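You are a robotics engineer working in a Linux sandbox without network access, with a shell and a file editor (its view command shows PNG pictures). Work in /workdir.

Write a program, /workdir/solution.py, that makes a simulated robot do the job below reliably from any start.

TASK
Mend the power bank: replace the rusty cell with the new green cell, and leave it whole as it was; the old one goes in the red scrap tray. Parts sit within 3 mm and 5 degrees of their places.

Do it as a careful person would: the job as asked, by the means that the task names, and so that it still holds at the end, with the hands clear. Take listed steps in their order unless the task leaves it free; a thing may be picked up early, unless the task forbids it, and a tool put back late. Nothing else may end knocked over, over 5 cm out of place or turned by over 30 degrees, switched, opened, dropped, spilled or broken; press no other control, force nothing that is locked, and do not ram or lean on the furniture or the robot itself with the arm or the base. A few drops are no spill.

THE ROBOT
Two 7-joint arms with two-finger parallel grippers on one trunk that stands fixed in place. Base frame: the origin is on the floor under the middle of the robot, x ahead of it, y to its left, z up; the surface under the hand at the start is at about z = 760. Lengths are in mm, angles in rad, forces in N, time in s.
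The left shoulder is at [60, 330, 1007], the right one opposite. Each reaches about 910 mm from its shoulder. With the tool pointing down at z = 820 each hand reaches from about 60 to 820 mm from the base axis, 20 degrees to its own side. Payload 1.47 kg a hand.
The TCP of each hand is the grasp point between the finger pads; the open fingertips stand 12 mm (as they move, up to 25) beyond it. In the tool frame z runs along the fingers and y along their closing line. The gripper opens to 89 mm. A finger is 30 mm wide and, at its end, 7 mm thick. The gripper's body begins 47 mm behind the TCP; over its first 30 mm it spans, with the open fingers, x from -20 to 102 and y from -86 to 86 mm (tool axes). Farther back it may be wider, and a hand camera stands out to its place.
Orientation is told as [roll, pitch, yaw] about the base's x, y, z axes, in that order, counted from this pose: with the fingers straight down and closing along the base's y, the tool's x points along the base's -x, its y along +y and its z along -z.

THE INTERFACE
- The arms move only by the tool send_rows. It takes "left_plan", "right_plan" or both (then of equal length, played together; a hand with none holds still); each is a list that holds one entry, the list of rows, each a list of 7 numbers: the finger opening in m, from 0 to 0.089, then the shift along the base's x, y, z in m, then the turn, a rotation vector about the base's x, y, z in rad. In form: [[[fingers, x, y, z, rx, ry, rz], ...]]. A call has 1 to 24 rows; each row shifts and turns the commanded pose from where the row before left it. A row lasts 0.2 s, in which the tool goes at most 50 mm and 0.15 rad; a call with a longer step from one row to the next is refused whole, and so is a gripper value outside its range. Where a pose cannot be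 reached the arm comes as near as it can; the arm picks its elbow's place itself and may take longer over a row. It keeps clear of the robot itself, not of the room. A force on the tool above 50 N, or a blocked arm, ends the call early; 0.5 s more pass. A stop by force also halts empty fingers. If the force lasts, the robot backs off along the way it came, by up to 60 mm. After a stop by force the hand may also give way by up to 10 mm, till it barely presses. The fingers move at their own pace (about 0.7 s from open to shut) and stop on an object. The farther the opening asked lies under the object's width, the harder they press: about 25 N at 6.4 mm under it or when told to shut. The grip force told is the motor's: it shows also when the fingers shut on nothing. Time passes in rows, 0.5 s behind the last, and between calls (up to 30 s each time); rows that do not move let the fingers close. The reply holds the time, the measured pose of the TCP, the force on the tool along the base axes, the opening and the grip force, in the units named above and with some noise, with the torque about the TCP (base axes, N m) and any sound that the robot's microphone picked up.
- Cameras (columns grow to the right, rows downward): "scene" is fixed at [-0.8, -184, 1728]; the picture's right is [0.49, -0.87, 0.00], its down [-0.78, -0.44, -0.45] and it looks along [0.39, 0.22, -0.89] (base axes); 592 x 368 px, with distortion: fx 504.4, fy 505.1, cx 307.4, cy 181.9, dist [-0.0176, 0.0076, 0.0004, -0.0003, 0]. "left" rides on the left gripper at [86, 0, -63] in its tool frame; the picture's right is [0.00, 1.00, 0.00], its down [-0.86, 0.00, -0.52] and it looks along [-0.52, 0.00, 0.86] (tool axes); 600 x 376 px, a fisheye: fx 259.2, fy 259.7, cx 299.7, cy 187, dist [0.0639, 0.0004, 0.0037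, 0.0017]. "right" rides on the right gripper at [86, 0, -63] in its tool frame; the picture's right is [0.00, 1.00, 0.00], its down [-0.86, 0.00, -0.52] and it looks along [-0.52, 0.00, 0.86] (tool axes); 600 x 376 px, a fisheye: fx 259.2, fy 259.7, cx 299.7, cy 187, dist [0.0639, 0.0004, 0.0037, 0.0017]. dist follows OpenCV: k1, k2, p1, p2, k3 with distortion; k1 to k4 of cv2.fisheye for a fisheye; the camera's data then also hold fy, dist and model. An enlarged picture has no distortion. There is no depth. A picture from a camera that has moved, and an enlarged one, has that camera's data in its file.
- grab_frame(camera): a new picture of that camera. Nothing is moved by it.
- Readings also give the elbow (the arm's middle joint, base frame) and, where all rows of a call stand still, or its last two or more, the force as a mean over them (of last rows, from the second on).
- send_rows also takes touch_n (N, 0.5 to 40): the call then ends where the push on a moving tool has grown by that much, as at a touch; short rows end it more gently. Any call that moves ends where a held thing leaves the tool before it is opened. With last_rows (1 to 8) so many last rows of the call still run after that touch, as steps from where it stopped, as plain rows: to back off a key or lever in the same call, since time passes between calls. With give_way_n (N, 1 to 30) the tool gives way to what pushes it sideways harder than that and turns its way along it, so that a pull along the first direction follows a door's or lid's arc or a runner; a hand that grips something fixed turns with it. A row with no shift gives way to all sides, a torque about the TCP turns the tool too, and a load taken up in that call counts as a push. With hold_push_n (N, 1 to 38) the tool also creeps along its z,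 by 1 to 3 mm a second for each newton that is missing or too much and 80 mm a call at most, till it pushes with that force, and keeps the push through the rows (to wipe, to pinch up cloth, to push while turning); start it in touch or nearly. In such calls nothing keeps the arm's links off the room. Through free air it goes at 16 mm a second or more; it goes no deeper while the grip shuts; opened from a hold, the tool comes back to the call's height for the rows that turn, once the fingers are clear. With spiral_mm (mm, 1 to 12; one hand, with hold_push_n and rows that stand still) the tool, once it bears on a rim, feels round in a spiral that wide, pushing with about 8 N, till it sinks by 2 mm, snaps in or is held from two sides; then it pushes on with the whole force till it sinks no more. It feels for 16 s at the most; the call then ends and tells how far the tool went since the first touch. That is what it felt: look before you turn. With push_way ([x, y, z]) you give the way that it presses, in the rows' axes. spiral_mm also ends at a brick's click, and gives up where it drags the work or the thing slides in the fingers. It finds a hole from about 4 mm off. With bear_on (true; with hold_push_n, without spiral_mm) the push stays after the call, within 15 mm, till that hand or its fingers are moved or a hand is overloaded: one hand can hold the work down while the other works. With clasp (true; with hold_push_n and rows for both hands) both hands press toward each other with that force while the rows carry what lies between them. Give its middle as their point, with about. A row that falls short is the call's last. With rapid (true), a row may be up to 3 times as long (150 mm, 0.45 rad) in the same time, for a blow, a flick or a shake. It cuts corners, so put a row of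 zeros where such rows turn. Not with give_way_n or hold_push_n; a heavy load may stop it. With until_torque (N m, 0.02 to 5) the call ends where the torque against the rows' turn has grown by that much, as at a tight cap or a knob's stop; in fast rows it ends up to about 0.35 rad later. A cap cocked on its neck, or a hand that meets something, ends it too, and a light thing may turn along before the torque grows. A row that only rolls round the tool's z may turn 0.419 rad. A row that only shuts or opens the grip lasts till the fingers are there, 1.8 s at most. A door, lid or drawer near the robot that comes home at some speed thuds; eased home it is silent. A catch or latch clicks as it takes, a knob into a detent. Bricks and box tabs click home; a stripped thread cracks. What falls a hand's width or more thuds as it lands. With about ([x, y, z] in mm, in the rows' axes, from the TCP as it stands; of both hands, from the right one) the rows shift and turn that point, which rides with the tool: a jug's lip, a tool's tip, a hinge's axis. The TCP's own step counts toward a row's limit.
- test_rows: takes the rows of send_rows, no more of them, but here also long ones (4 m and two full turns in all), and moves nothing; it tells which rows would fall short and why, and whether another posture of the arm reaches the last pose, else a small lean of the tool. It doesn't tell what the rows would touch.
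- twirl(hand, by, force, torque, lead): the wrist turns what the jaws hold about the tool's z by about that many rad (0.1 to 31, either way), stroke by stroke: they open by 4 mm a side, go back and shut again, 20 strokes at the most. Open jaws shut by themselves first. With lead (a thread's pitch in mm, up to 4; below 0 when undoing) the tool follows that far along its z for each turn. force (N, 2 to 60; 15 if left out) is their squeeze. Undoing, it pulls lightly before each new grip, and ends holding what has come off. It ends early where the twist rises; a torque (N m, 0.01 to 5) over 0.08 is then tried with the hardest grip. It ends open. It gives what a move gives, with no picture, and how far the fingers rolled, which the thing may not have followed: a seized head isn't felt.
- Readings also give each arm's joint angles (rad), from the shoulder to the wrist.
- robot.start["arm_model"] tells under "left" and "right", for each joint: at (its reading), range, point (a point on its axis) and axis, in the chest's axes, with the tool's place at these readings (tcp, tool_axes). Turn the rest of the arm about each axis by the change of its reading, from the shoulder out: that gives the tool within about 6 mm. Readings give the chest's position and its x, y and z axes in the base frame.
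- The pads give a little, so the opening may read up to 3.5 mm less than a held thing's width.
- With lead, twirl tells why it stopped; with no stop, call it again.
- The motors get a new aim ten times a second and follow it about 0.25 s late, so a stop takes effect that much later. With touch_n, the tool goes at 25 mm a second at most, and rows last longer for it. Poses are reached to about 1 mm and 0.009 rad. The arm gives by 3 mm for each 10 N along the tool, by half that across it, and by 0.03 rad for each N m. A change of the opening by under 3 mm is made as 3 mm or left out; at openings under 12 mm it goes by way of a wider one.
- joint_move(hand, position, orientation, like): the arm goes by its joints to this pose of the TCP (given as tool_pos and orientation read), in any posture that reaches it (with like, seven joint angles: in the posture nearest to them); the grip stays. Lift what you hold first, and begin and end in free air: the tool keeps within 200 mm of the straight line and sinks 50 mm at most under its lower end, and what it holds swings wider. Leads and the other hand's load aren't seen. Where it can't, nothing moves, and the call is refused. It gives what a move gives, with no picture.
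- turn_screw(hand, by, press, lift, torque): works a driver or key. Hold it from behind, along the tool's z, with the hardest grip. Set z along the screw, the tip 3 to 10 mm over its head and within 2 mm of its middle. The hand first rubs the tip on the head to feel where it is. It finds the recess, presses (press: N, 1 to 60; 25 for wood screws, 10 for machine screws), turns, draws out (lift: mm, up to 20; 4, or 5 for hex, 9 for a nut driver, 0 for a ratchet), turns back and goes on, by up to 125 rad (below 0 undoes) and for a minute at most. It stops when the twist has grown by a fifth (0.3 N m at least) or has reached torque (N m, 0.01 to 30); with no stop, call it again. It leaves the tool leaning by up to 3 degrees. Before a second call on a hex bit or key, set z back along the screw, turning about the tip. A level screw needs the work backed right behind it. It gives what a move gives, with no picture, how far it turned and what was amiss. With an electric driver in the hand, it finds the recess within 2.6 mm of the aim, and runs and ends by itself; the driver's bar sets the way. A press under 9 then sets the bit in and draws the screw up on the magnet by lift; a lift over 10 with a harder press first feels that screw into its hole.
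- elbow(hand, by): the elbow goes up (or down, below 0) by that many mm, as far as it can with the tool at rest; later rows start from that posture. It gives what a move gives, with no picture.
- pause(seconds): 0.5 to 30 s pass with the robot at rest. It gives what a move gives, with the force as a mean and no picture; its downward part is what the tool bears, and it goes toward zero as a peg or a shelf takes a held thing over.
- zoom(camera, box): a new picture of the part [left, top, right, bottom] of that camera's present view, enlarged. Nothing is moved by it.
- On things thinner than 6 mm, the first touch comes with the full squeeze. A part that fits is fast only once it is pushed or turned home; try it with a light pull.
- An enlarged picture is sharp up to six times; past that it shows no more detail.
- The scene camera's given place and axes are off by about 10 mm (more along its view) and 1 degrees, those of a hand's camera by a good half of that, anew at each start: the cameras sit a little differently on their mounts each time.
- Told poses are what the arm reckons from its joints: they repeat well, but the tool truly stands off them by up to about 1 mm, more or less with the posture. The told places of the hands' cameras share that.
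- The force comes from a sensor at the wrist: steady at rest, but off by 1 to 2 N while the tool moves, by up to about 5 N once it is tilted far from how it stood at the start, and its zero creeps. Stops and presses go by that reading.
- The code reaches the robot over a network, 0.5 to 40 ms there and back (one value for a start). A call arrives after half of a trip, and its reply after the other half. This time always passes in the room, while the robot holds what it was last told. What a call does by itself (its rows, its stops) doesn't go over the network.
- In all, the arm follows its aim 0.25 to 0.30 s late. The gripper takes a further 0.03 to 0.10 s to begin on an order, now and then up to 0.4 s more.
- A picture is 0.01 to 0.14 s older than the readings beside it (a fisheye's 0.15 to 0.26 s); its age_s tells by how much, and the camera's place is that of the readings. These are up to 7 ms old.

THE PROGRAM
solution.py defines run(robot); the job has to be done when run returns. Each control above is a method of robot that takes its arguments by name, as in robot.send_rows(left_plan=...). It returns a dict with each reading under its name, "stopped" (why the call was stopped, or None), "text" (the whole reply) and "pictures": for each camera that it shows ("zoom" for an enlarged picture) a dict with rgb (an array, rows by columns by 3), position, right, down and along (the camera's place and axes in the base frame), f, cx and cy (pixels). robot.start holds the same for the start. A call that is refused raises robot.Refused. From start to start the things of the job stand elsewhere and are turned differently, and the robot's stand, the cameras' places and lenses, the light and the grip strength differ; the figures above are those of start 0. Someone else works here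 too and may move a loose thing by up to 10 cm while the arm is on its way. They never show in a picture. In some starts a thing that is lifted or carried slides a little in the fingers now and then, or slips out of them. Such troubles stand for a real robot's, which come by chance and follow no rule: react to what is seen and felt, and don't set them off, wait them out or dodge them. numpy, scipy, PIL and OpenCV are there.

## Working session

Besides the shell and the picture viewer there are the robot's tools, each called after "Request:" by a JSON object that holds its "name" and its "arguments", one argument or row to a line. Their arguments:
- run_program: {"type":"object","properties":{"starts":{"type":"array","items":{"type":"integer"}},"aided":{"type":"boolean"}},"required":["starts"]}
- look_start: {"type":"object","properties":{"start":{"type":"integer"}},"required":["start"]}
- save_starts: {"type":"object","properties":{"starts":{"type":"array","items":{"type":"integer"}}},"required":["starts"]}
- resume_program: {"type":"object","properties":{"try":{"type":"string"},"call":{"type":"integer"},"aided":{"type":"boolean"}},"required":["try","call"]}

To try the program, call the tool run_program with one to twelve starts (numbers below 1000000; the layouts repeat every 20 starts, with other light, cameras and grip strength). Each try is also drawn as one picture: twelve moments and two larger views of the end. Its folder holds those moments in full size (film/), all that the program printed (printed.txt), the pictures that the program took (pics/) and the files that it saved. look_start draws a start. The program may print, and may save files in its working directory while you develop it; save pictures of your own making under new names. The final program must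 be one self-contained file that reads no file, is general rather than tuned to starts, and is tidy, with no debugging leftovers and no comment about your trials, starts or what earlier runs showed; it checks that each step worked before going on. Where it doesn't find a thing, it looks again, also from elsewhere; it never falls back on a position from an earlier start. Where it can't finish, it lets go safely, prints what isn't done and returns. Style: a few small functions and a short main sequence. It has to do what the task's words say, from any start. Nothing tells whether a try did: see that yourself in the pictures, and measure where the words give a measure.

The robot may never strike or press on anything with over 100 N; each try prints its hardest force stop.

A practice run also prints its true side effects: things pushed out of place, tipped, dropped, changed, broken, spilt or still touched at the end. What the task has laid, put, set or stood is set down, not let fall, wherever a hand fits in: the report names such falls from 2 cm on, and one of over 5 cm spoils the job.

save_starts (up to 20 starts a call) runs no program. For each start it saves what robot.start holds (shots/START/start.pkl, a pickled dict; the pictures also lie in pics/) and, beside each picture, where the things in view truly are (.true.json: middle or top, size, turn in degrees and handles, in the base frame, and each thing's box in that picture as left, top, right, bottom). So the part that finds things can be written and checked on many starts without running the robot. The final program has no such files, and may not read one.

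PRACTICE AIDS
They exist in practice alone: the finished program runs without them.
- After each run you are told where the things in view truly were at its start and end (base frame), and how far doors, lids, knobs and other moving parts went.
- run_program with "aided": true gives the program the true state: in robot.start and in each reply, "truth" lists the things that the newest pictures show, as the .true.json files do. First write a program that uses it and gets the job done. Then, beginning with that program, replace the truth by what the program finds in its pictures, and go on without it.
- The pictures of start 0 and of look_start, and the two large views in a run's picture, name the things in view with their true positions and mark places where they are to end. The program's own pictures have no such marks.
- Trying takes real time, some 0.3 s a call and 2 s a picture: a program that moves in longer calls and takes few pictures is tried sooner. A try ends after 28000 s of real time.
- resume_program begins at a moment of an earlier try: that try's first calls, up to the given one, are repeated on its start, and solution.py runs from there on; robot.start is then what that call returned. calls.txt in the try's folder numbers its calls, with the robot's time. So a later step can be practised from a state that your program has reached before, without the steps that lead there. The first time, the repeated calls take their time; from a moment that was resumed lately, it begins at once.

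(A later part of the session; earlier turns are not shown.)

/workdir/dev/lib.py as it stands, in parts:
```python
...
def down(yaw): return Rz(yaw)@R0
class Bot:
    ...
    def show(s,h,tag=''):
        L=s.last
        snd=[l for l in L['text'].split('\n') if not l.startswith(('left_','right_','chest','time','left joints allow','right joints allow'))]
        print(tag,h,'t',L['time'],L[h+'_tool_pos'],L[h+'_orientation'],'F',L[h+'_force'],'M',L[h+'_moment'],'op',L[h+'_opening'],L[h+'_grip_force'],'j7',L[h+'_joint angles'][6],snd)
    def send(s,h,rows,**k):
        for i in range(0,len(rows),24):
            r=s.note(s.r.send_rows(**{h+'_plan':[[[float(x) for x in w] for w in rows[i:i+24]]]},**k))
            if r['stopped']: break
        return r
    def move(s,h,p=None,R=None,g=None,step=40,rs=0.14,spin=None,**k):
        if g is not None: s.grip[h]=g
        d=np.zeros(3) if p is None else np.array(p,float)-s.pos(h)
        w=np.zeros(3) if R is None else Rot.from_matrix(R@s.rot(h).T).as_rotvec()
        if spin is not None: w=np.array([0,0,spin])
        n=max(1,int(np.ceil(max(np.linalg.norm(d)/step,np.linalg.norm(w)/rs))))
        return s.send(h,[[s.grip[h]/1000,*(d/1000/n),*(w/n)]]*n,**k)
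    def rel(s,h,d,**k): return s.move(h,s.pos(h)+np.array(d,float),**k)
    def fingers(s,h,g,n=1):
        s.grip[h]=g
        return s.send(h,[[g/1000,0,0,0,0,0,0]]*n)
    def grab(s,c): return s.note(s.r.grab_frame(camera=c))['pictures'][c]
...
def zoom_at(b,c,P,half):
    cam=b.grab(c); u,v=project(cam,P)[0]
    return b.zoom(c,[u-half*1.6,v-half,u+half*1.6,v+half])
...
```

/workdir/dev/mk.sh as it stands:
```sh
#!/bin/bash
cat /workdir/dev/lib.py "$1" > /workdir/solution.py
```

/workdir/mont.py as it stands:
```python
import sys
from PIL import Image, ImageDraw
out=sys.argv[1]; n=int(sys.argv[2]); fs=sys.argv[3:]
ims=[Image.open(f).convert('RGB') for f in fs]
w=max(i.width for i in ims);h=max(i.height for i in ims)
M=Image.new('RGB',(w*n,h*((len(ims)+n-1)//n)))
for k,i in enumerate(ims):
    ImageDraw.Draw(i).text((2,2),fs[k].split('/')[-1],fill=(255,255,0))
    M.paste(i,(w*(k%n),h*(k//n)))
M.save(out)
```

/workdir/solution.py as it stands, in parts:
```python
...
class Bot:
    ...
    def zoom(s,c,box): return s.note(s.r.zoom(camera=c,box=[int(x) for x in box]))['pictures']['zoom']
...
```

```bash
cd /workdir; cat runs/009_start2/calls.txt | tr '\n' ';' | tail -c 500; ls runs/009_start2/pics/*.png; python3 mont.py pics/m.png 2 $(ls runs/009_start2/pics/*zoom.png | tail -4)
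```

```text
 s send_rows;29 49.0 s send_rows;30 50.4 s send_rows;31 51.7 s send_rows;32 53.1 s send_rows;33 54.4 s send_rows;34 55.8 s send_rows;35 57.1 s send_rows;36 58.7 s send_rows;37 60.0 s send_rows;38 62.1 s send_rows;39 63.0 s send_rows;40 64.6 s send_rows;41 65.9 s send_rows;42 66.0 s grab_frame;43 66.0 s grab_frame;44 66.0 s zoom;45 66.8 s send_rows;46 66.8 s grab_frame;47 66.8 s grab_frame;48 66.8 s zoom;49 66.8 s grab_frame;50 66.9 s zoom;51 66.9 s grab_frame;52 66.9 s grab_frame;53 66.9 s zoom;runs/009_start2/pics/053_right.png
runs/009_start2/pics/054_right.png
runs/009_start2/pics/055_zoom.png
runs/009_start2/pics/057_right.png
runs/009_start2/pics/058_right.png
runs/009_start2/pics/059_zoom.png
runs/009_start2/pics/060_right.png
runs/009_start2/pics/061_zoom.png
runs/009_start2/pics/062_left.png
runs/009_start2/pics/063_left.png
runs/009_start2/pics/064_zoom.png
```

View /workdir/pics/m.png

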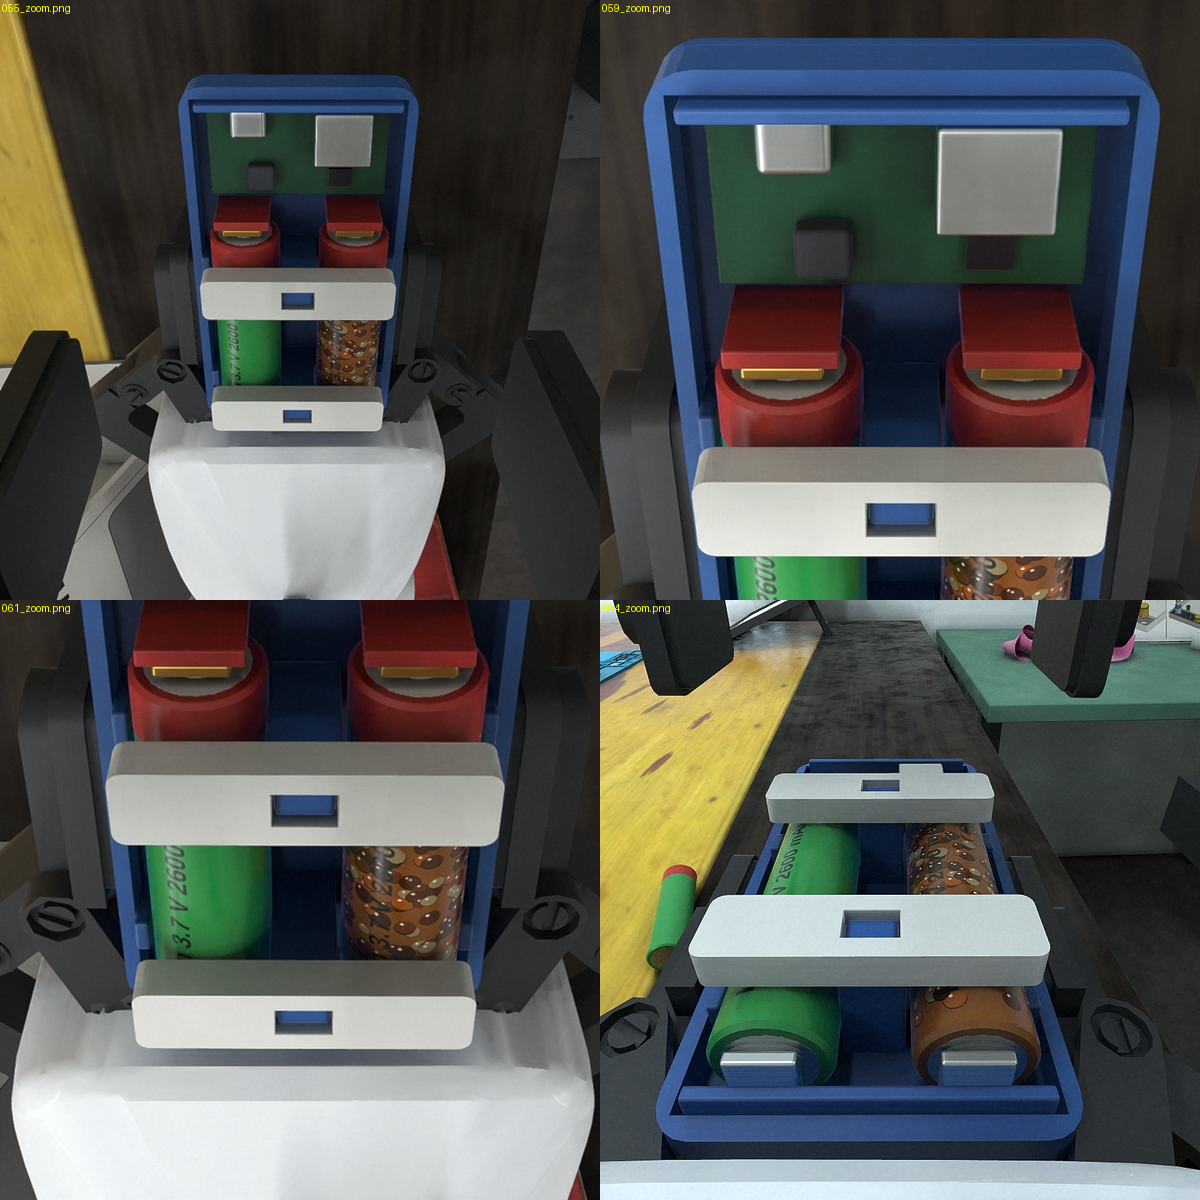

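```bash
cd /workdir; cat > dev/e7.py <<'E'
def run(robot):
    b=Bot(robot); A,B='right','left'
    b.grip[B]=0
    yaw=np.radians(87); u=np.array([np.cos(yaw),np.sin(yaw),0]); v=np.array([-u[1],u[0],0]); Z=np.array([0,0,1.])
    C=np.array([461,-158,869.3])
    def truth():
        b.grab(A)
        for t in b.last['truth']:
            if 'cell' in t['name'] or 'bank' in t['name']:
                if 'centre' in t: print('      ',t['name'],t['centre'],t['yaw'],t['tilt'])
    for k,du in enumerate((-6,36)):
        P=C+du*u+Z*(19+22.8)
        b.move(A,P+25*Z,down(yaw),g=60); b.move(A,P,step=3,touch_n=3); b.show(A,'at')
        b.fingers(A,0); b.show(A,'grip')
        for i in range(12):
            r=b.send(A,[[0,0,0,0.001,0,0,0]]+[[0]*7]*2); b.show(A,'pull')
            if 'pop' in r['text']: break
        b.rel(A,30*Z); truth()
        b.move(A,[380,-280-40*k,930]); b.move(A,[380,-280-40*k,795]); b.rel(A,[0,0,-20],step=2,touch_n=2); b.show(A)
        b.fingers(A,60); b.move(A,[380,-280-40*k,960])
    b.move(A,C+Z*65-u*20); zoom_at(b,A,C+15*u,45); zoom_at(b,B,C,90)
    b.move(A,C+Z*80+u*80); zoom_at(b,A,C+15*u,55)
    P=C+15*u+14.5*v+Z*(10+25.2)
    b.move(A,P+30*Z,g=22); b.fingers(A,22); b.grab(A); zoom_at(b,B,C,90); b.move(A,P,step=3,touch_n=3); b.show(A,'at'); zoom_at(b,B,C,90)
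    b.fingers(A,0); b.show(A,'grip')
    for i in range(12):
        r=b.send(A,[[0,0,0,0.001,0,0,0]]+[[0]*7]*2); b.show(A,'pull')
        if 'pop' in r['text']: break
    b.rel(A,30*Z); truth();zoom_at(b,B,C,90)
E
dev/mk.sh dev/e7.py
```

```text
(no output)
```

Request:
{"name": "resume_program", "arguments": {
  "try": "009_start2",
  "call": 45,
  "aided": true
}}

```text
start 2: the program ran to its end; ended at 132 s after 63 calls; force stops 0; side effects: bank case is still touched; bank cell old is still touched; picture: runs/010_start2/film.png
truly, at the start (base frame, mm): power bank case middle [462.0, -157.0, 773.0], turned -93.0 degrees; green cell middle [572.0, -263.0, 769.0], turned -76.0 degrees; power bank lid middle [462.0, -157.0, 780.0], turned -93.0 degrees; red scrap tray top [414.0, 172.0, 764.0], turned -78.0 degrees; cell rest middle [457.0, -8.0, 766.0], turned -98.0 degrees; red scrap tray middle [414.0, 172.0, 772.0], turned -78.0 degrees; leaflet middle [604.0, 190.0, 893.0], turned -90.0 degrees; suction cup middle [750.0, -160.0, 781.0], turned 90.0 degrees
truly, at the end (base frame, mm): power bank case middle [460.0, -158.0, 882.0], turned -93.0 degrees; green cell middle [572.0, -263.0, 769.0], turned -76.0 degrees; green cell middle [475.0, -144.0, 881.0], turned -93.0 degrees; cell clip middle [379.0, -321.0, 763.0], turned -93.0 degrees; cell clip middle [379.0, -280.0, 763.0], turned -93.0 degrees; power bank lid middle [462.0, -335.0, 770.0], turned -93.0 degrees; rusty cell middle [447.0, -143.0, 922.0], turned -93.0 degrees; red scrap tray top [414.0, 172.0, 764.0], turned -78.0 degrees; cell rest middle [457.0, -8.0, 766.0], turned -98.0 degrees; suction cup middle [750.0, -160.0, 781.0], turned 90.0 degrees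; red scrap tray middle [414.0, 172.0, 772.0], turned -78.0 degrees; leaflet middle [604.0, 190.0, 893.0], turned -90.0 degrees; warming plate middle [785.0, 100.0, 794.0], turned 90.0 degrees
, -8.0, 766.0] -98.0 0
 right t 105.0 [380.5, -319.5, 783.3] [0.003, 0.0, 1.52] F [0.0, -0.3, 0.3] M [0.04, 0.02, -0.01] op 48.8 28.2 j7 1.754 ["stopped in row 8 (right hand): the force on the tool changed by as much as was asked; the commanded pose now lies on the row's line, as far along as the tool got"]
at right t 116.3 [448.3, -141.7, 905.6] [0.002, 0.0, 1.52] F [-0.5, -0.9, 2.5] M [0.1, -0.04, -0.01] op 21.6 0.0 j7 2.082 []
grip right t 117.3 [447.2, -142.1, 905.1] [0.002, 0.0, 1.52] F [-0.5, 0.1, 1.8] M [-0.03, 0.04, 0.0] op 17.9 27.3 j7 2.084 []
pull right t 118.5 [447.6, -141.9, 905.5] [0.002, 0.0, 1.52] F [-1.7, -0.5, 0.8] M [0.1, 0.0, -0.04] op 17.6 27.6 j7 2.084 []
pull right t 119.6 [447.3, -142.0, 906.0] [0.002, 0.0, 1.52] F [-1.4, -0.2, -0.9] M [0.03, -0.01, 0.02] op 17.6 28.2 j7 2.084 []
pull right t 120.8 [447.5, -142.6, 907.0] [0.002, 0.0, 1.52] F [-1.5, 0.3, -0.7] M [0.05, 0.05, -0.02] op 17.6 28.0 j7 2.082 []
pull right t 121.9 [447.8, -142.6, 908.1] [0.003, 0.0, 1.52] F [-2.1, -0.5, -0.9] M [0.07, 0.06, -0.02] op 17.6 28.0 j7 2.082 []
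pull right t 123.1 [447.5, -142.8, 909.0] [0.002, 0.0, 1.52] F [-1.9, -0.6, -0.8] M [0.09, 0.02, -0.04] op 17.6 27.8 j7 2.084 []
pull right t 124.2 [448.0, -142.2, 910.5] [0.003, 0.0, 1.52] F [-2.6, -0.4, -0.8] M [0.07, 0.03, -0.05] op 17.6 27.5 j7 2.084 []
pull right t 125.4 [447.5, -142.2, 911.1] [0.002, 0.0, 1.52] F [-1.5, -0.3, -1.0] M [0.05, 0.06, -0.04] op 17.6 28.0 j7 2.086 []
pull right t 126.5 [447.4, -142.4, 912.1] [0.002, 0.0, 1.52] F [-0.9, -0.2, -0.9] M [0.04, 0.03, -0.02] op 17.6 27.0 j7 2.086 []
pull right t 127.7 [447.9, -142.0, 913.3] [0.002, 0.0, 1.52] F [-2.0, -1.0, -0.7] M [0.1, 0.04, 0.05] op 17.6 27.8 j7 2.086 []
pull right t 128.8 [447.4, -141.9, 914.1] [0.002, 0.0, 1.52] F [-1.8, -0.4, -1.1] M [0.07, -0.01, -0.04] op 17.6 27.7 j7 2.086 []
pull right t 129.9 [447.5, -142.6, 915.8] [0.002, 0.0, 1.52] F [-0.9, -0.3, -1.4] M [0.05, 0.04, -0.04] op 17.6 27.3 j7 2.086 []
pull right t 131.1 [447.3, -142.8, 916.7] [0.002, 0.0, 1.52] F [-0.6, -0.3, -0.8] M [0.04, 0.02, -0.03] op 17.6 27.4 j7 2.087 []
       power bank case [460.0, -158.0, 882.0] -93.0 0
       green cell [572.0, -263.0, 769.0] -76.0 36
       green cell [475.0, -144.0, 881.0] -93.0 9
       cell clip [379.0, -321.0, 763.0] -93.0 0
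       cell clip [379.0, -280.0, 763.0] -93.0 0
       power bank lid [462.0, -335.0, 770.0] -93.0 0
       rusty cell [447.0, -143.0, 922.0] -93.0 6
       cell rest [457.0, -8.0, 766.0] -98.0 0
```

```bash
cd /workdir; d=$(ls -d runs/* | tail -1); cut -c1-170 $d/printed.txt; python3 mont.py pics/m.png 3 $(ls $d/pics/*zoom.png | tail -6)
```

```text
at right t 70.4 [460.2, -164.3, 911.4] [-0.002, 0.0, 1.518] F [0.1, 0.0, -0.3] M [0.0, 0.02, 0.0] op 60.0 0.1 j7 2.033 []
grip right t 71.9 [460.1, -164.3, 911.5] [0.0, 0.002, 1.518] F [0.0, -0.2, 0.2] M [0.04, 0.0, -0.01] op 48.8 28.0 j7 2.033 []
pull right t 73.0 [460.1, -164.3, 911.9] [-0.002, 0.002, 1.518] F [0.4, -0.3, 0.0] M [0.05, 0.04, -0.01] op 48.8 27.4 j7 2.033 []
pull right t 74.2 [460.1, -164.6, 912.5] [-0.002, 0.002, 1.518] F [0.9, -0.3, -2.1] M [0.03, 0.05, -0.01] op 48.8 28.0 j7 2.035 []
pull right t 75.3 [460.2, -164.6, 913.3] [-0.002, 0.002, 1.518] F [0.7, -0.5, -3.1] M [0.02, 0.01, -0.02] op 48.8 27.5 j7 2.035 []
pull right t 76.5 [460.6, -164.4, 916.2] [-0.002, 0.0, 1.518] F [0.3, 0.2, -0.2] M [-0.04, 0.05, 0.0] op 48.8 27.3 j7 2.035 ['heard: pop']
       power bank case [461.0, -158.0, 883.0] -93.0 0
       green cell [572.0, -263.0, 769.0] -76.0 36
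       green cell [475.0, -144.0, 881.0] -93.0 4
       cell clip [463.0, -122.0, 894.0] -93.0 0
       cell clip [460.0, -164.0, 928.0] -93.0 0
       power bank lid [462.0, -335.0, 770.0] -93.0 0
       rusty cell [447.0, -142.0, 881.0] -93.0 3
       cell rest [457.0, -8.0, 766.0] -98.0 0
 right t 82.2 [380.4, -280.2, 783.4] [0.003, 0.002, 1.52] F [0.0, -0.2, 0.1] M [0.02, 0.0, -0.01] op 48.8 27.4 j7 1.855 ["stopped in row 8 (right hand): the force on the 
at right t 90.1 [461.9, -121.3, 910.8] [0.003, 0.0, 1.52] F [0.2, -0.1, -0.2] M [0.02, 0.03, 0.0] op 59.5 0.1 j7 2.096 []
grip right t 91.8 [462.4, -121.2, 910.8] [0.003, 0.0, 1.52] F [1.0, 0.5, 0.1] M [0.0, 0.04, 0.0] op 48.8 28.4 j7 2.094 []
pull right t 93.0 [462.5, -121.2, 911.3] [0.003, 0.0, 1.52] F [1.0, 0.5, -0.7] M [-0.01, 0.0, 0.0] op 48.8 27.4 j7 2.094 []
pull right t 94.1 [462.3, -121.1, 911.3] [0.003, 0.0, 1.52] F [0.7, 0.3, -1.5] M [0.01, -0.01, -0.01] op 48.8 28.0 j7 2.094 []
pull right t 95.2 [462.6, -121.3, 912.3] [0.003, 0.0, 1.52] F [0.9, 0.2, -3.4] M [0.0, -0.01, -0.01] op 48.8 27.8 j7 2.096 []
pull right t 96.4 [462.8, -121.3, 913.3] [0.003, 0.0, 1.52] F [1.2, -0.2, -6.2] M [0.0, -0.05, -0.01] op 48.8 27.7 j7 2.096 []
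pull right t 97.5 [462.9, -121.3, 913.4] [0.003, 0.0, 1.52] F [1.2, -0.4, -5.9] M [0.02, -0.05, 0.0] op 48.8 27.7 j7 2.096 []
pull right t 98.7 [462.3, -120.5, 917.0] [0.003, 0.0, 1.52] F [0.0, -0.2, -0.3] M [0.02, 0.01, -0.01] op 48.8 27.8 j7 2.098 ['heard: pop']
       power bank case [460.0, -158.0, 882.0] -93.0 0
       green cell [572.0, -263.0, 769.0] -76.0 36
       green cell [475.0, -144.0, 881.0] -93.0 6
       cell clip [462.0, -123.0, 930.0] -93.0 0
       cell clip [379.0, -280.0, 763.0] -93.0 0
       power bank lid [462.0, -335.0, 770.0] -93.0 0
       rusty cell [446.0, -142.0, 881.0] -93.0 4
       cell rest [457.0, -8.0, 766.0] -98.0 0
 right t 105.0 [380.5, -319.5, 783.3] [0.003, 0.0, 1.52] F [0.0, -0.3, 0.3] M [0.04, 0.02, -0.01] op 48.8 28.2 j7 1.754 ["stopped in row 8 (right hand): the force on the 
at right t 116.3 [448.3, -141.7, 905.6] [0.002, 0.0, 1.52] F [-0.5, -0.9, 2.5] M [0.1, -0.04, -0.01] op 21.6 0.0 j7 2.082 []
grip right t 117.3 [447.2, -142.1, 905.1] [0.002, 0.0, 1.52] F [-0.5, 0.1, 1.8] M [-0.03, 0.04, 0.0] op 17.9 27.3 j7 2.084 []
pull right t 118.5 [447.6, -141.9, 905.5] [0.002, 0.0, 1.52] F [-1.7, -0.5, 0.8] M [0.1, 0.0, -0.04] op 17.6 27.6 j7 2.084 []
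pull right t 119.6 [447.3, -142.0, 906.0] [0.002, 0.0, 1.52] F [-1.4, -0.2, -0.9] M [0.03, -0.01, 0.02] op 17.6 28.2 j7 2.084 []
pull right t 120.8 [447.5, -142.6, 907.0] [0.002, 0.0, 1.52] F [-1.5, 0.3, -0.7] M [0.05, 0.05, -0.02] op 17.6 28.0 j7 2.082 []
pull right t 121.9 [447.8, -142.6, 908.1] [0.003, 0.0, 1.52] F [-2.1, -0.5, -0.9] M [0.07, 0.06, -0.02] op 17.6 28.0 j7 2.082 []
pull right t 123.1 [447.5, -142.8, 909.0] [0.002, 0.0, 1.52] F [-1.9, -0.6, -0.8] M [0.09, 0.02, -0.04] op 17.6 27.8 j7 2.084 []
pull right t 124.2 [448.0, -142.2, 910.5] [0.003, 0.0, 1.52] F [-2.6, -0.4, -0.8] M [0.07, 0.03, -0.05] op 17.6 27.5 j7 2.084 []
pull right t 125.4 [447.5, -142.2, 911.1] [0.002, 0.0, 1.52] F [-1.5, -0.3, -1.0] M [0.05, 0.06, -0.04] op 17.6 28.0 j7 2.086 []
pull right t 126.5 [447.4, -142.4, 912.1] [0.002, 0.0, 1.52] F [-0.9, -0.2, -0.9] M [0.04, 0.03, -0.02] op 17.6 27.0 j7 2.086 []
pull right t 127.7 [447.9, -142.0, 913.3] [0.002, 0.0, 1.52] F [-2.0, -1.0, -0.7] M [0.1, 0.04, 0.05] op 17.6 27.8 j7 2.086 []
pull right t 128.8 [447.4, -141.9, 914.1] [0.002, 0.0, 1.52] F [-1.8, -0.4, -1.1] M [0.07, -0.01, -0.04] op 17.6 27.7 j7 2.086 []
pull right t 129.9 [447.5, -142.6, 915.8] [0.002, 0.0, 1.52] F [-0.9, -0.3, -1.4] M [0.05, 0.04, -0.04] op 17.6 27.3 j7 2.086 []
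pull right t 131.1 [447.3, -142.8, 916.7] [0.002, 0.0, 1.52] F [-0.6, -0.3, -0.8] M [0.04, 0.02, -0.03] op 17.6 27.4 j7 2.087 []
       power bank case [460.0, -158.0, 882.0] -93.0 0
       green cell [572.0, -263.0, 769.0] -76.0 36
       green cell [475.0, -144.0, 881.0] -93.0 9
       cell clip [379.0, -321.0, 763.0] -93.0 0
       cell clip [379.0, -280.0, 763.0] -93.0 0
       power bank lid [462.0, -335.0, 770.0] -93.0 0
       rusty cell [447.0, -143.0, 922.0] -93.0 6
       cell rest [457.0, -8.0, 766.0] -98.0 0
```

View /workdir/pics/m.png

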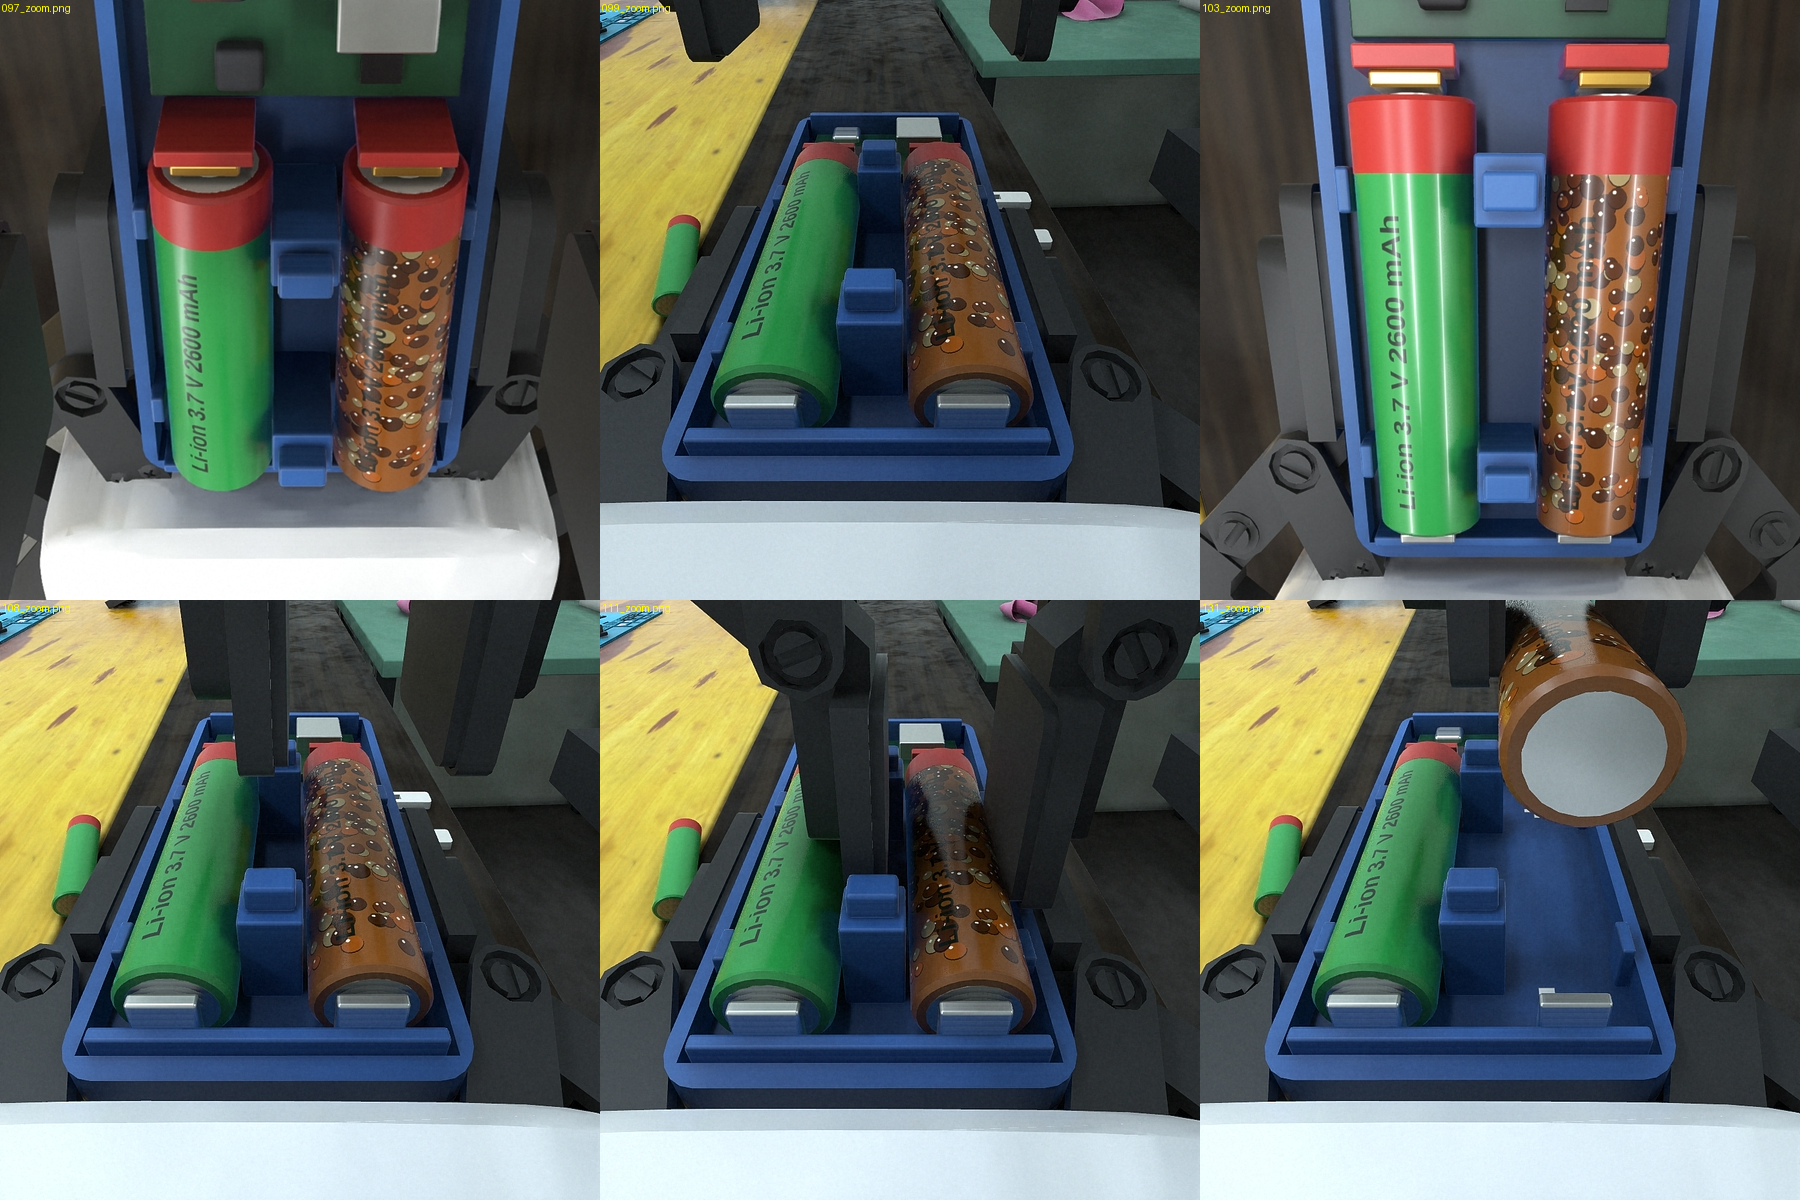

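```bash
cd /workdir
cat > dev/base.py <<'E'
import cv2
import numpy as np
from scipy.optimize import least_squares
from scipy.spatial import ConvexHull
from scipy.spatial.transform import Rotation

TABLE = 760.0
TURN = 2 * np.pi


def frame(x=0.0, y=0.0, z=0.0, yaw=0.0, pitch=0.0, roll=0.0):
    f = np.eye(4)
    f[:3, :3] = Rotation.from_euler("xyz", [roll, pitch, yaw]).as_matrix()
    f[:3, 3] = x, y, z
    return f


def carry(f, points):
    return np.asarray(points, float) @ f[:3, :3].T + f[:3, 3]


def heading(f):
    return np.arctan2(-f[0, 1], f[1, 1])


def wrap(angle):
    return (angle + np.pi) % TURN - np.pi


def tip(opening):
    return np.interp(opening, [0, 18, 30, 45, 58, 70, 89], [24.5, 25.2, 24.9, 23.3, 21.4, 18.8, 12])


class Hand:
    def __init__(self, robot, side):
        self.robot, self.side, self.reply = robot, side, robot.start
        self.sign = 1 if side == "left" else -1
        self.opening = 88.0
        self.heard = ""

    def read(self, name):
        return np.array(self.reply[f"{self.side}_{name}"], float)

    @property
    def pose(self):
        return frame(*self.read("tool_pos"), *self.read("orientation")[::-1])

    def bearing(self, f):
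        return np.arctan2(f[1, 3] - 330 * self.sign, f[0, 3] - 60)

    def twist(self, f):
        return (heading(f) - self.bearing(f)) % TURN

    def turn_to(self, goal):
        now = np.pi + self.sign * self.read("joint angles")[6]
        rough = self.twist(goal) - now + self.bearing(goal) - self.bearing(self.pose)
        return rough + wrap(heading(goal) - heading(self.pose) - rough)

    def play(self, steps, **options):
        rows = [[self.opening / 1000, *map(float, step)] for step in steps]
        self.heard = ""
        for first in range(0, len(rows), 24):
            self.reply = self.robot.send_rows(**{f"{self.side}_plan": [rows[first:first + 24]]}, **options)
            self.heard += " ".join(line for line in self.reply["text"].splitlines() if line.startswith("heard"))
            if self.reply["stopped"]:
                break
        return self.reply["stopped"]

    def move(self, goal, step=35.0, turn=None, **options):
        start = self.pose
        turn = wrap(heading(goal) - heading(start)) if turn is None else turn
        lean = [Rotation.from_matrix((frame(yaw=-heading(f)) @ f)[:3, :3]) for f in (start, goal)]
        tilt = (lean[1] * lean[0].inv()).as_rotvec()
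        shift = goal[:3, 3] - start[:3, 3]
        n = int(max(np.linalg.norm(shift) / step, (abs(turn) + np.linalg.norm(tilt)) / 0.14)) + 1
        way = [Rotation.from_rotvec([0, 0, heading(start) + turn * t]) * Rotation.from_rotvec(tilt * t) * lean[0]
               for t in np.linspace(0, 1, n + 1)]
        return self.play([[*shift / n / 1000, *(b * a.inv()).as_rotvec()] for a, b in zip(way, way[1:])], **options)

    def swing(self, goal, **options):
        return self.move(goal, turn=self.turn_to(goal), **options)

    def fingers(self, opening):
        self.opening = opening
        self.play(np.zeros((1, 6)))
        return float(self.read("opening"))


def camera_frame(picture):
    f = np.eye(4)
    f[:3, :3] = Rotation.from_matrix(np.c_[picture["right"], picture["down"], picture["along"]]).as_matrix()
    f[:3, 3] = picture["position"]
    return f


def pixels(picture, rays):
    """Pixel coordinates of directions given in the camera's axes."""
    x, y, z = np.moveaxis(rays, -1, 0)
    if picture.get("model") == "fisheye":
        radius = np.hypot(x, y) + 1e-9
        angle = np.arctan2(radius, z)
        scale = angle * np.polyval([*picture["dist"][::-1], 1], angle ** 2) / radius
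    else:
        scale = 1 / np.maximum(z, 1e-6)
    return np.stack([picture["f"] * x * scale + picture["cx"],
                     picture.get("fy", picture["f"]) * y * scale + picture["cy"]], -1).astype(np.float32)
E
cat > dev/e8.py <<'E'
import pickle
def truth_of(robot):
    T={}
    for t in robot.start['truth']:
        if 'centre' in t: T[t['name']]=t
    return T
def run(robot):
    A,B=Hand(robot,'right'),Hand(robot,'left'); T=truth_of(robot); D={'T':T,'pics':[]}
    def snap(tag,at=None,half=0):
        p=robot.grab_frame(camera='right')['pictures']['right']; D['pics'].append((tag,p,A.pose))
        if at is not None:
            c=np.linalg.inv(camera_frame(p)); uv=pixels(p,carry(c,at))
            box=[*(uv.min(0)-10),*(uv.max(0)+10)]
            box=[int(np.clip(v,0,m)) for v,m in zip(box,(599,375,599,375))]
            D['pics'].append((tag+'z',robot.zoom(camera='right',box=box)['pictures']['zoom'],A.pose))
    p=B.pose; B.move(frame(320,p[1,3]+60,1100)); B.swing(frame(280,480,1100,yaw=np.pi)); print(B.reply['left_joint angles'],B.reply['stopped'])
    A.swing(frame(330,-200,1100,yaw=-0.3)); A.swing(frame(330,-140,1100,yaw=0)); print(A.reply['right_joint angles'],A.reply['stopped'])
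    snap('survey')
    c=T['power bank lid']; yaw=np.radians(c['yaw'])%np.pi; F=frame(*c['centre'][:2],791,yaw)
    corners=carry(F,[[x,y,z] for x in(-60,60) for y in(-33,33) for z in (0,-31)])
    for a,h in ((np.pi/2,220),(np.pi/2,100),(np.pi,130),(-np.pi/2+.2,130)):
        G=frame(*c['centre'][:2],791,a)
        if a<0: G=frame(*c['centre'][:2],791,a)
        g=G@frame(10 if a!=np.pi/2 else -10,0,h)
        A.swing(g); snap('lid',corners); print(A.reply['right_joint angles'][6],A.reply['stopped'])
    A.move(frame(z=150)@A.pose)
    c=T['green cell']; F=frame(*c['centre'][:2],760,np.radians(c['yaw']))
    corners=carry(F,[[x,y,z] for x in(-40,40) for y in(-20,20) for z in (0,18)])
    F=min([F,F@frame(yaw=np.pi)],key=lambda f:np.sin(-heading(f))*0+abs(A.twist(f)-np.pi))
    g=F@frame(30,0,290); A.swing(g); snap('cell',corners)
    pickle.dump(D,open('data.pkl','wb'))
E
cat > dev/mk.sh <<'E'
#!/bin/bash
cat "$@" > /workdir/solution.py
E
dev/mk.sh dev/base.py dev/e8.py
```

```text
(no output)
```

Request:
{"name": "run_program", "arguments": {
  "starts": [0,4,9],
  "aided": true
}}

```text
start 0: the program ran to its end; ended at 38 s after 23 calls; force stops 0; side effects: none; picture: runs/011_start0/film.png
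truly, at the start (base frame, mm): power bank case middle [395.0, -224.0, 773.0], turned -19.0 degrees; green cell middle [511.0, -167.0, 769.0], turned 2.0 degrees; power bank lid middle [395.0, -224.0, 780.0], turned -19.0 degrees; red scrap tray top [311.0, 131.0, 764.0], turned -95.0 degrees; leaflet middle [486.0, 161.0, 893.0], turned -89.0 degrees; cell rest middle [334.0, -17.0, 766.0], turned -68.0 degrees; warming plate middle [685.0, 50.0, 794.0], turned 90.0 degrees; red scrap tray middle [311.0, 131.0, 772.0], turned -95.0 degrees; suction cup middle [650.0, -210.0, 781.0], turned 90.0 degrees; warming plate cord middle [672.0, 255.0, 767.0]; magnifying glass middle [845.0, -40.0, 769.0], turned 98.0 degrees
truly, at the end (base frame, mm): power bank case middle [395.0, -224.0, 773.0], turned -19.0 degrees; green cell middle [511.0, -167.0, 769.0], turned 2.0 degrees; power bank lid middle [395.0, -224.0, 780.0], turned -19.0 degrees; red scrap tray top [311.0, 131.0, 764.0], turned -95.0 degrees; suction cup middle [650.0, -210.0, 781.0], turned 90.0 degrees; cell rest middle [334.0, -17.0, 766.0], turned -68.0 degrees; leaflet middle [486.0, 161.0, 893.0], turned -89.0 degrees; warming plate middle [685.0, 50.0, 794.0], turned 90.0 degrees; red scrap tray middle [311.0, 131.0, 772.0], turned -95.0 degrees
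[-0.49, -0.703, -0.07, 2.257, -0.04, 1.59, -0.539] None
[0.464, -0.49, 0.112, 2.115, 0.051, 1.52, -2.585] None
1.428 None
1.426 None
0.024 None
-1.614 None

start 4: the program ran to its end; ended at 30 s after 22 calls; force stops 0; side effects: none; picture: runs/011_start4/film.png
truly, at the start (base frame, mm): power bank case middle [513.0, -93.0, 773.0], turned -108.0 degrees; green cell middle [694.0, -102.0, 769.0], turned -147.0 degrees; power bank lid middle [513.0, -93.0, 780.0], turned -108.0 degrees; red scrap tray top [477.0, 269.0, 764.0], turned -93.0 degrees; cell rest middle [448.0, 118.0, 766.0], turned -105.0 degrees; red scrap tray middle [477.0, 269.0, 772.0], turned -93.0 degrees; leaflet middle [644.0, 233.0, 893.0], turned -89.0 degrees; suction cup middle [800.0, -110.0, 781.0], turned 90.0 degrees
truly, at the end (base frame, mm): power bank case middle [513.0, -93.0, 773.0], turned -108.0 degrees; green cell middle [694.0, -102.0, 769.0], turned -147.0 degrees; power bank lid middle [513.0, -93.0, 780.0], turned -108.0 degrees; red scrap tray top [477.0, 269.0, 764.0], turned -93.0 degrees; suction cup middle [800.0, -110.0, 781.0], turned 90.0 degrees; warming plate middle [835.0, 150.0, 794.0], turned 90.0 degrees; leaflet middle [644.0, 233.0, 893.0], turned -89.0 degrees; cell rest middle [448.0, 118.0, 766.0], turned -105.0 degrees; red scrap tray middle [477.0, 269.0, 772.0], turned -93.0 degrees
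[-0.44, -0.707, -0.105, 2.257, -0.063, 1.592, -0.515] None
[1.52, -0.654, -0.618, 2.103, -0.354, 1.595, -2.147] None
2.005 None
1.929 None
0.445 None
-1.328 None

start 9: the program ran to its end; ended at 37 s after 23 calls; force stops 0; side effects: none; picture: runs/011_start9/film.png
truly, at the start (base frame, mm): power bank case middle [327.0, -242.0, 773.0], turned -88.0 degrees; green cell middle [518.0, -328.0, 769.0], turned 44.0 degrees; power bank lid middle [327.0, -242.0, 780.0], turned -88.0 degrees; red scrap tray top [324.0, 89.0, 764.0], turned -87.0 degrees; leaflet middle [495.0, 111.0, 893.0], turned -88.0 degrees; cell rest middle [339.0, -74.0, 766.0], turned -114.0 degrees; red scrap tray middle [324.0, 89.0, 772.0], turned -87.0 degrees; suction cup middle [650.0, -260.0, 781.0], turned 90.0 degrees; warming plate middle [685.0, 0.0, 794.0], turned 90.0 degrees
truly, at the end (base frame, mm): power bank case middle [327.0, -242.0, 773.0], turned -88.0 degrees; green cell middle [518.0, -328.0, 769.0], turned 44.0 degrees; power bank lid middle [327.0, -242.0, 780.0], turned -88.0 degrees; red scrap tray top [324.0, 89.0, 764.0], turned -87.0 degrees; suction cup middle [650.0, -260.0, 781.0], turned 90.0 degrees; cell rest middle [339.0, -74.0, 766.0], turned -114.0 degrees
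[-0.269, -0.733, -0.204, 2.262, -0.136, 1.599, -0.428] None
[0.494, -0.49, 0.089, 2.119, 0.042, 1.515, -2.567] None
1.257 None
1.208 None
-0.087 None
-1.634 None
```

```bash
cd /workdir; d=$(ls -d runs/* | tail -1); ls $d; python3 mont.py pics/m.png 3 $(for d in $(ls -d runs/* | tail -3); do ls $d/pics/*right.png | sed -n '2p;4p;7p'; done)
```

```text
calls.txt
data.pkl
film
film.png
pics
printed.txt
solution.py
```

View /workdir/pics/m.png

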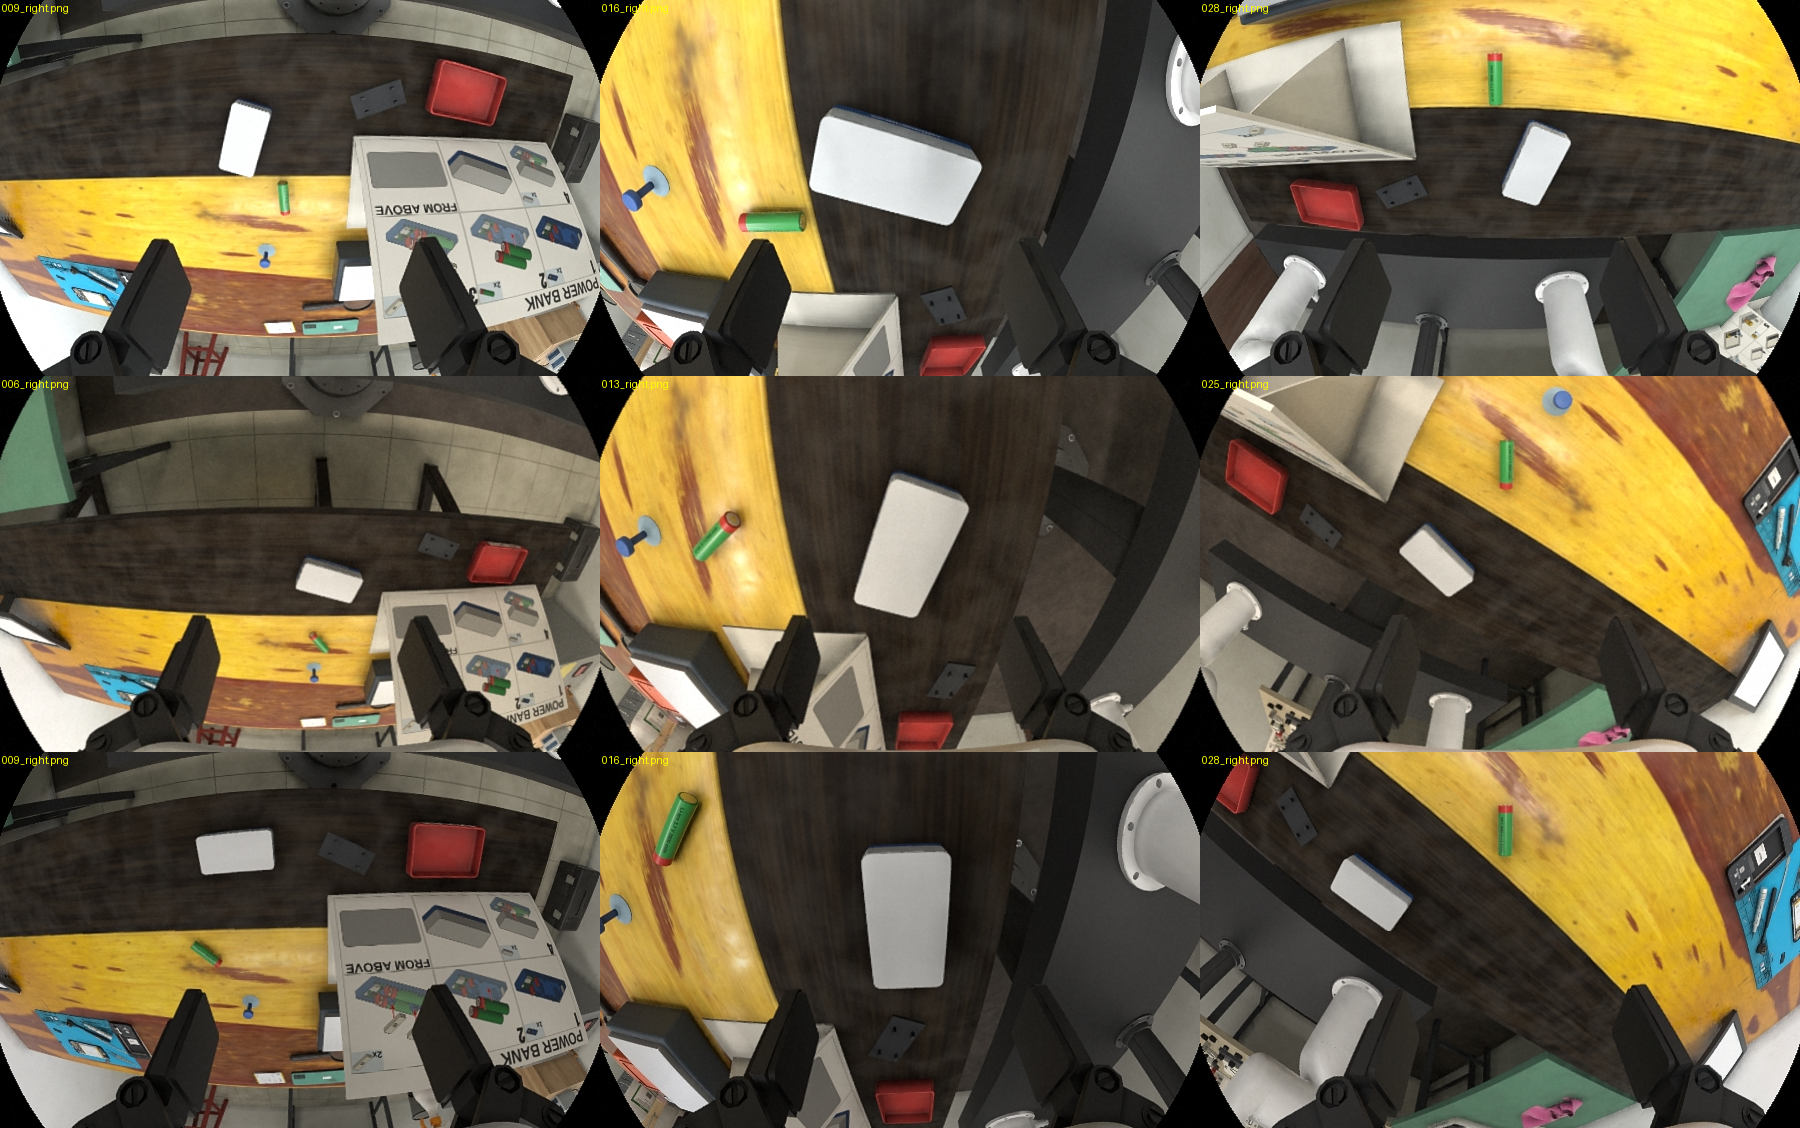

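```bash
cd /workdir; sed -i 's/print(B.reply.*$//; s/; print(A.reply.*$//' dev/e8.py; sed -i 's/; $//' dev/e8.py; dev/mk.sh dev/base.py dev/e8.py; python3 -m py_compile solution.py
```

```text
(no output)
```

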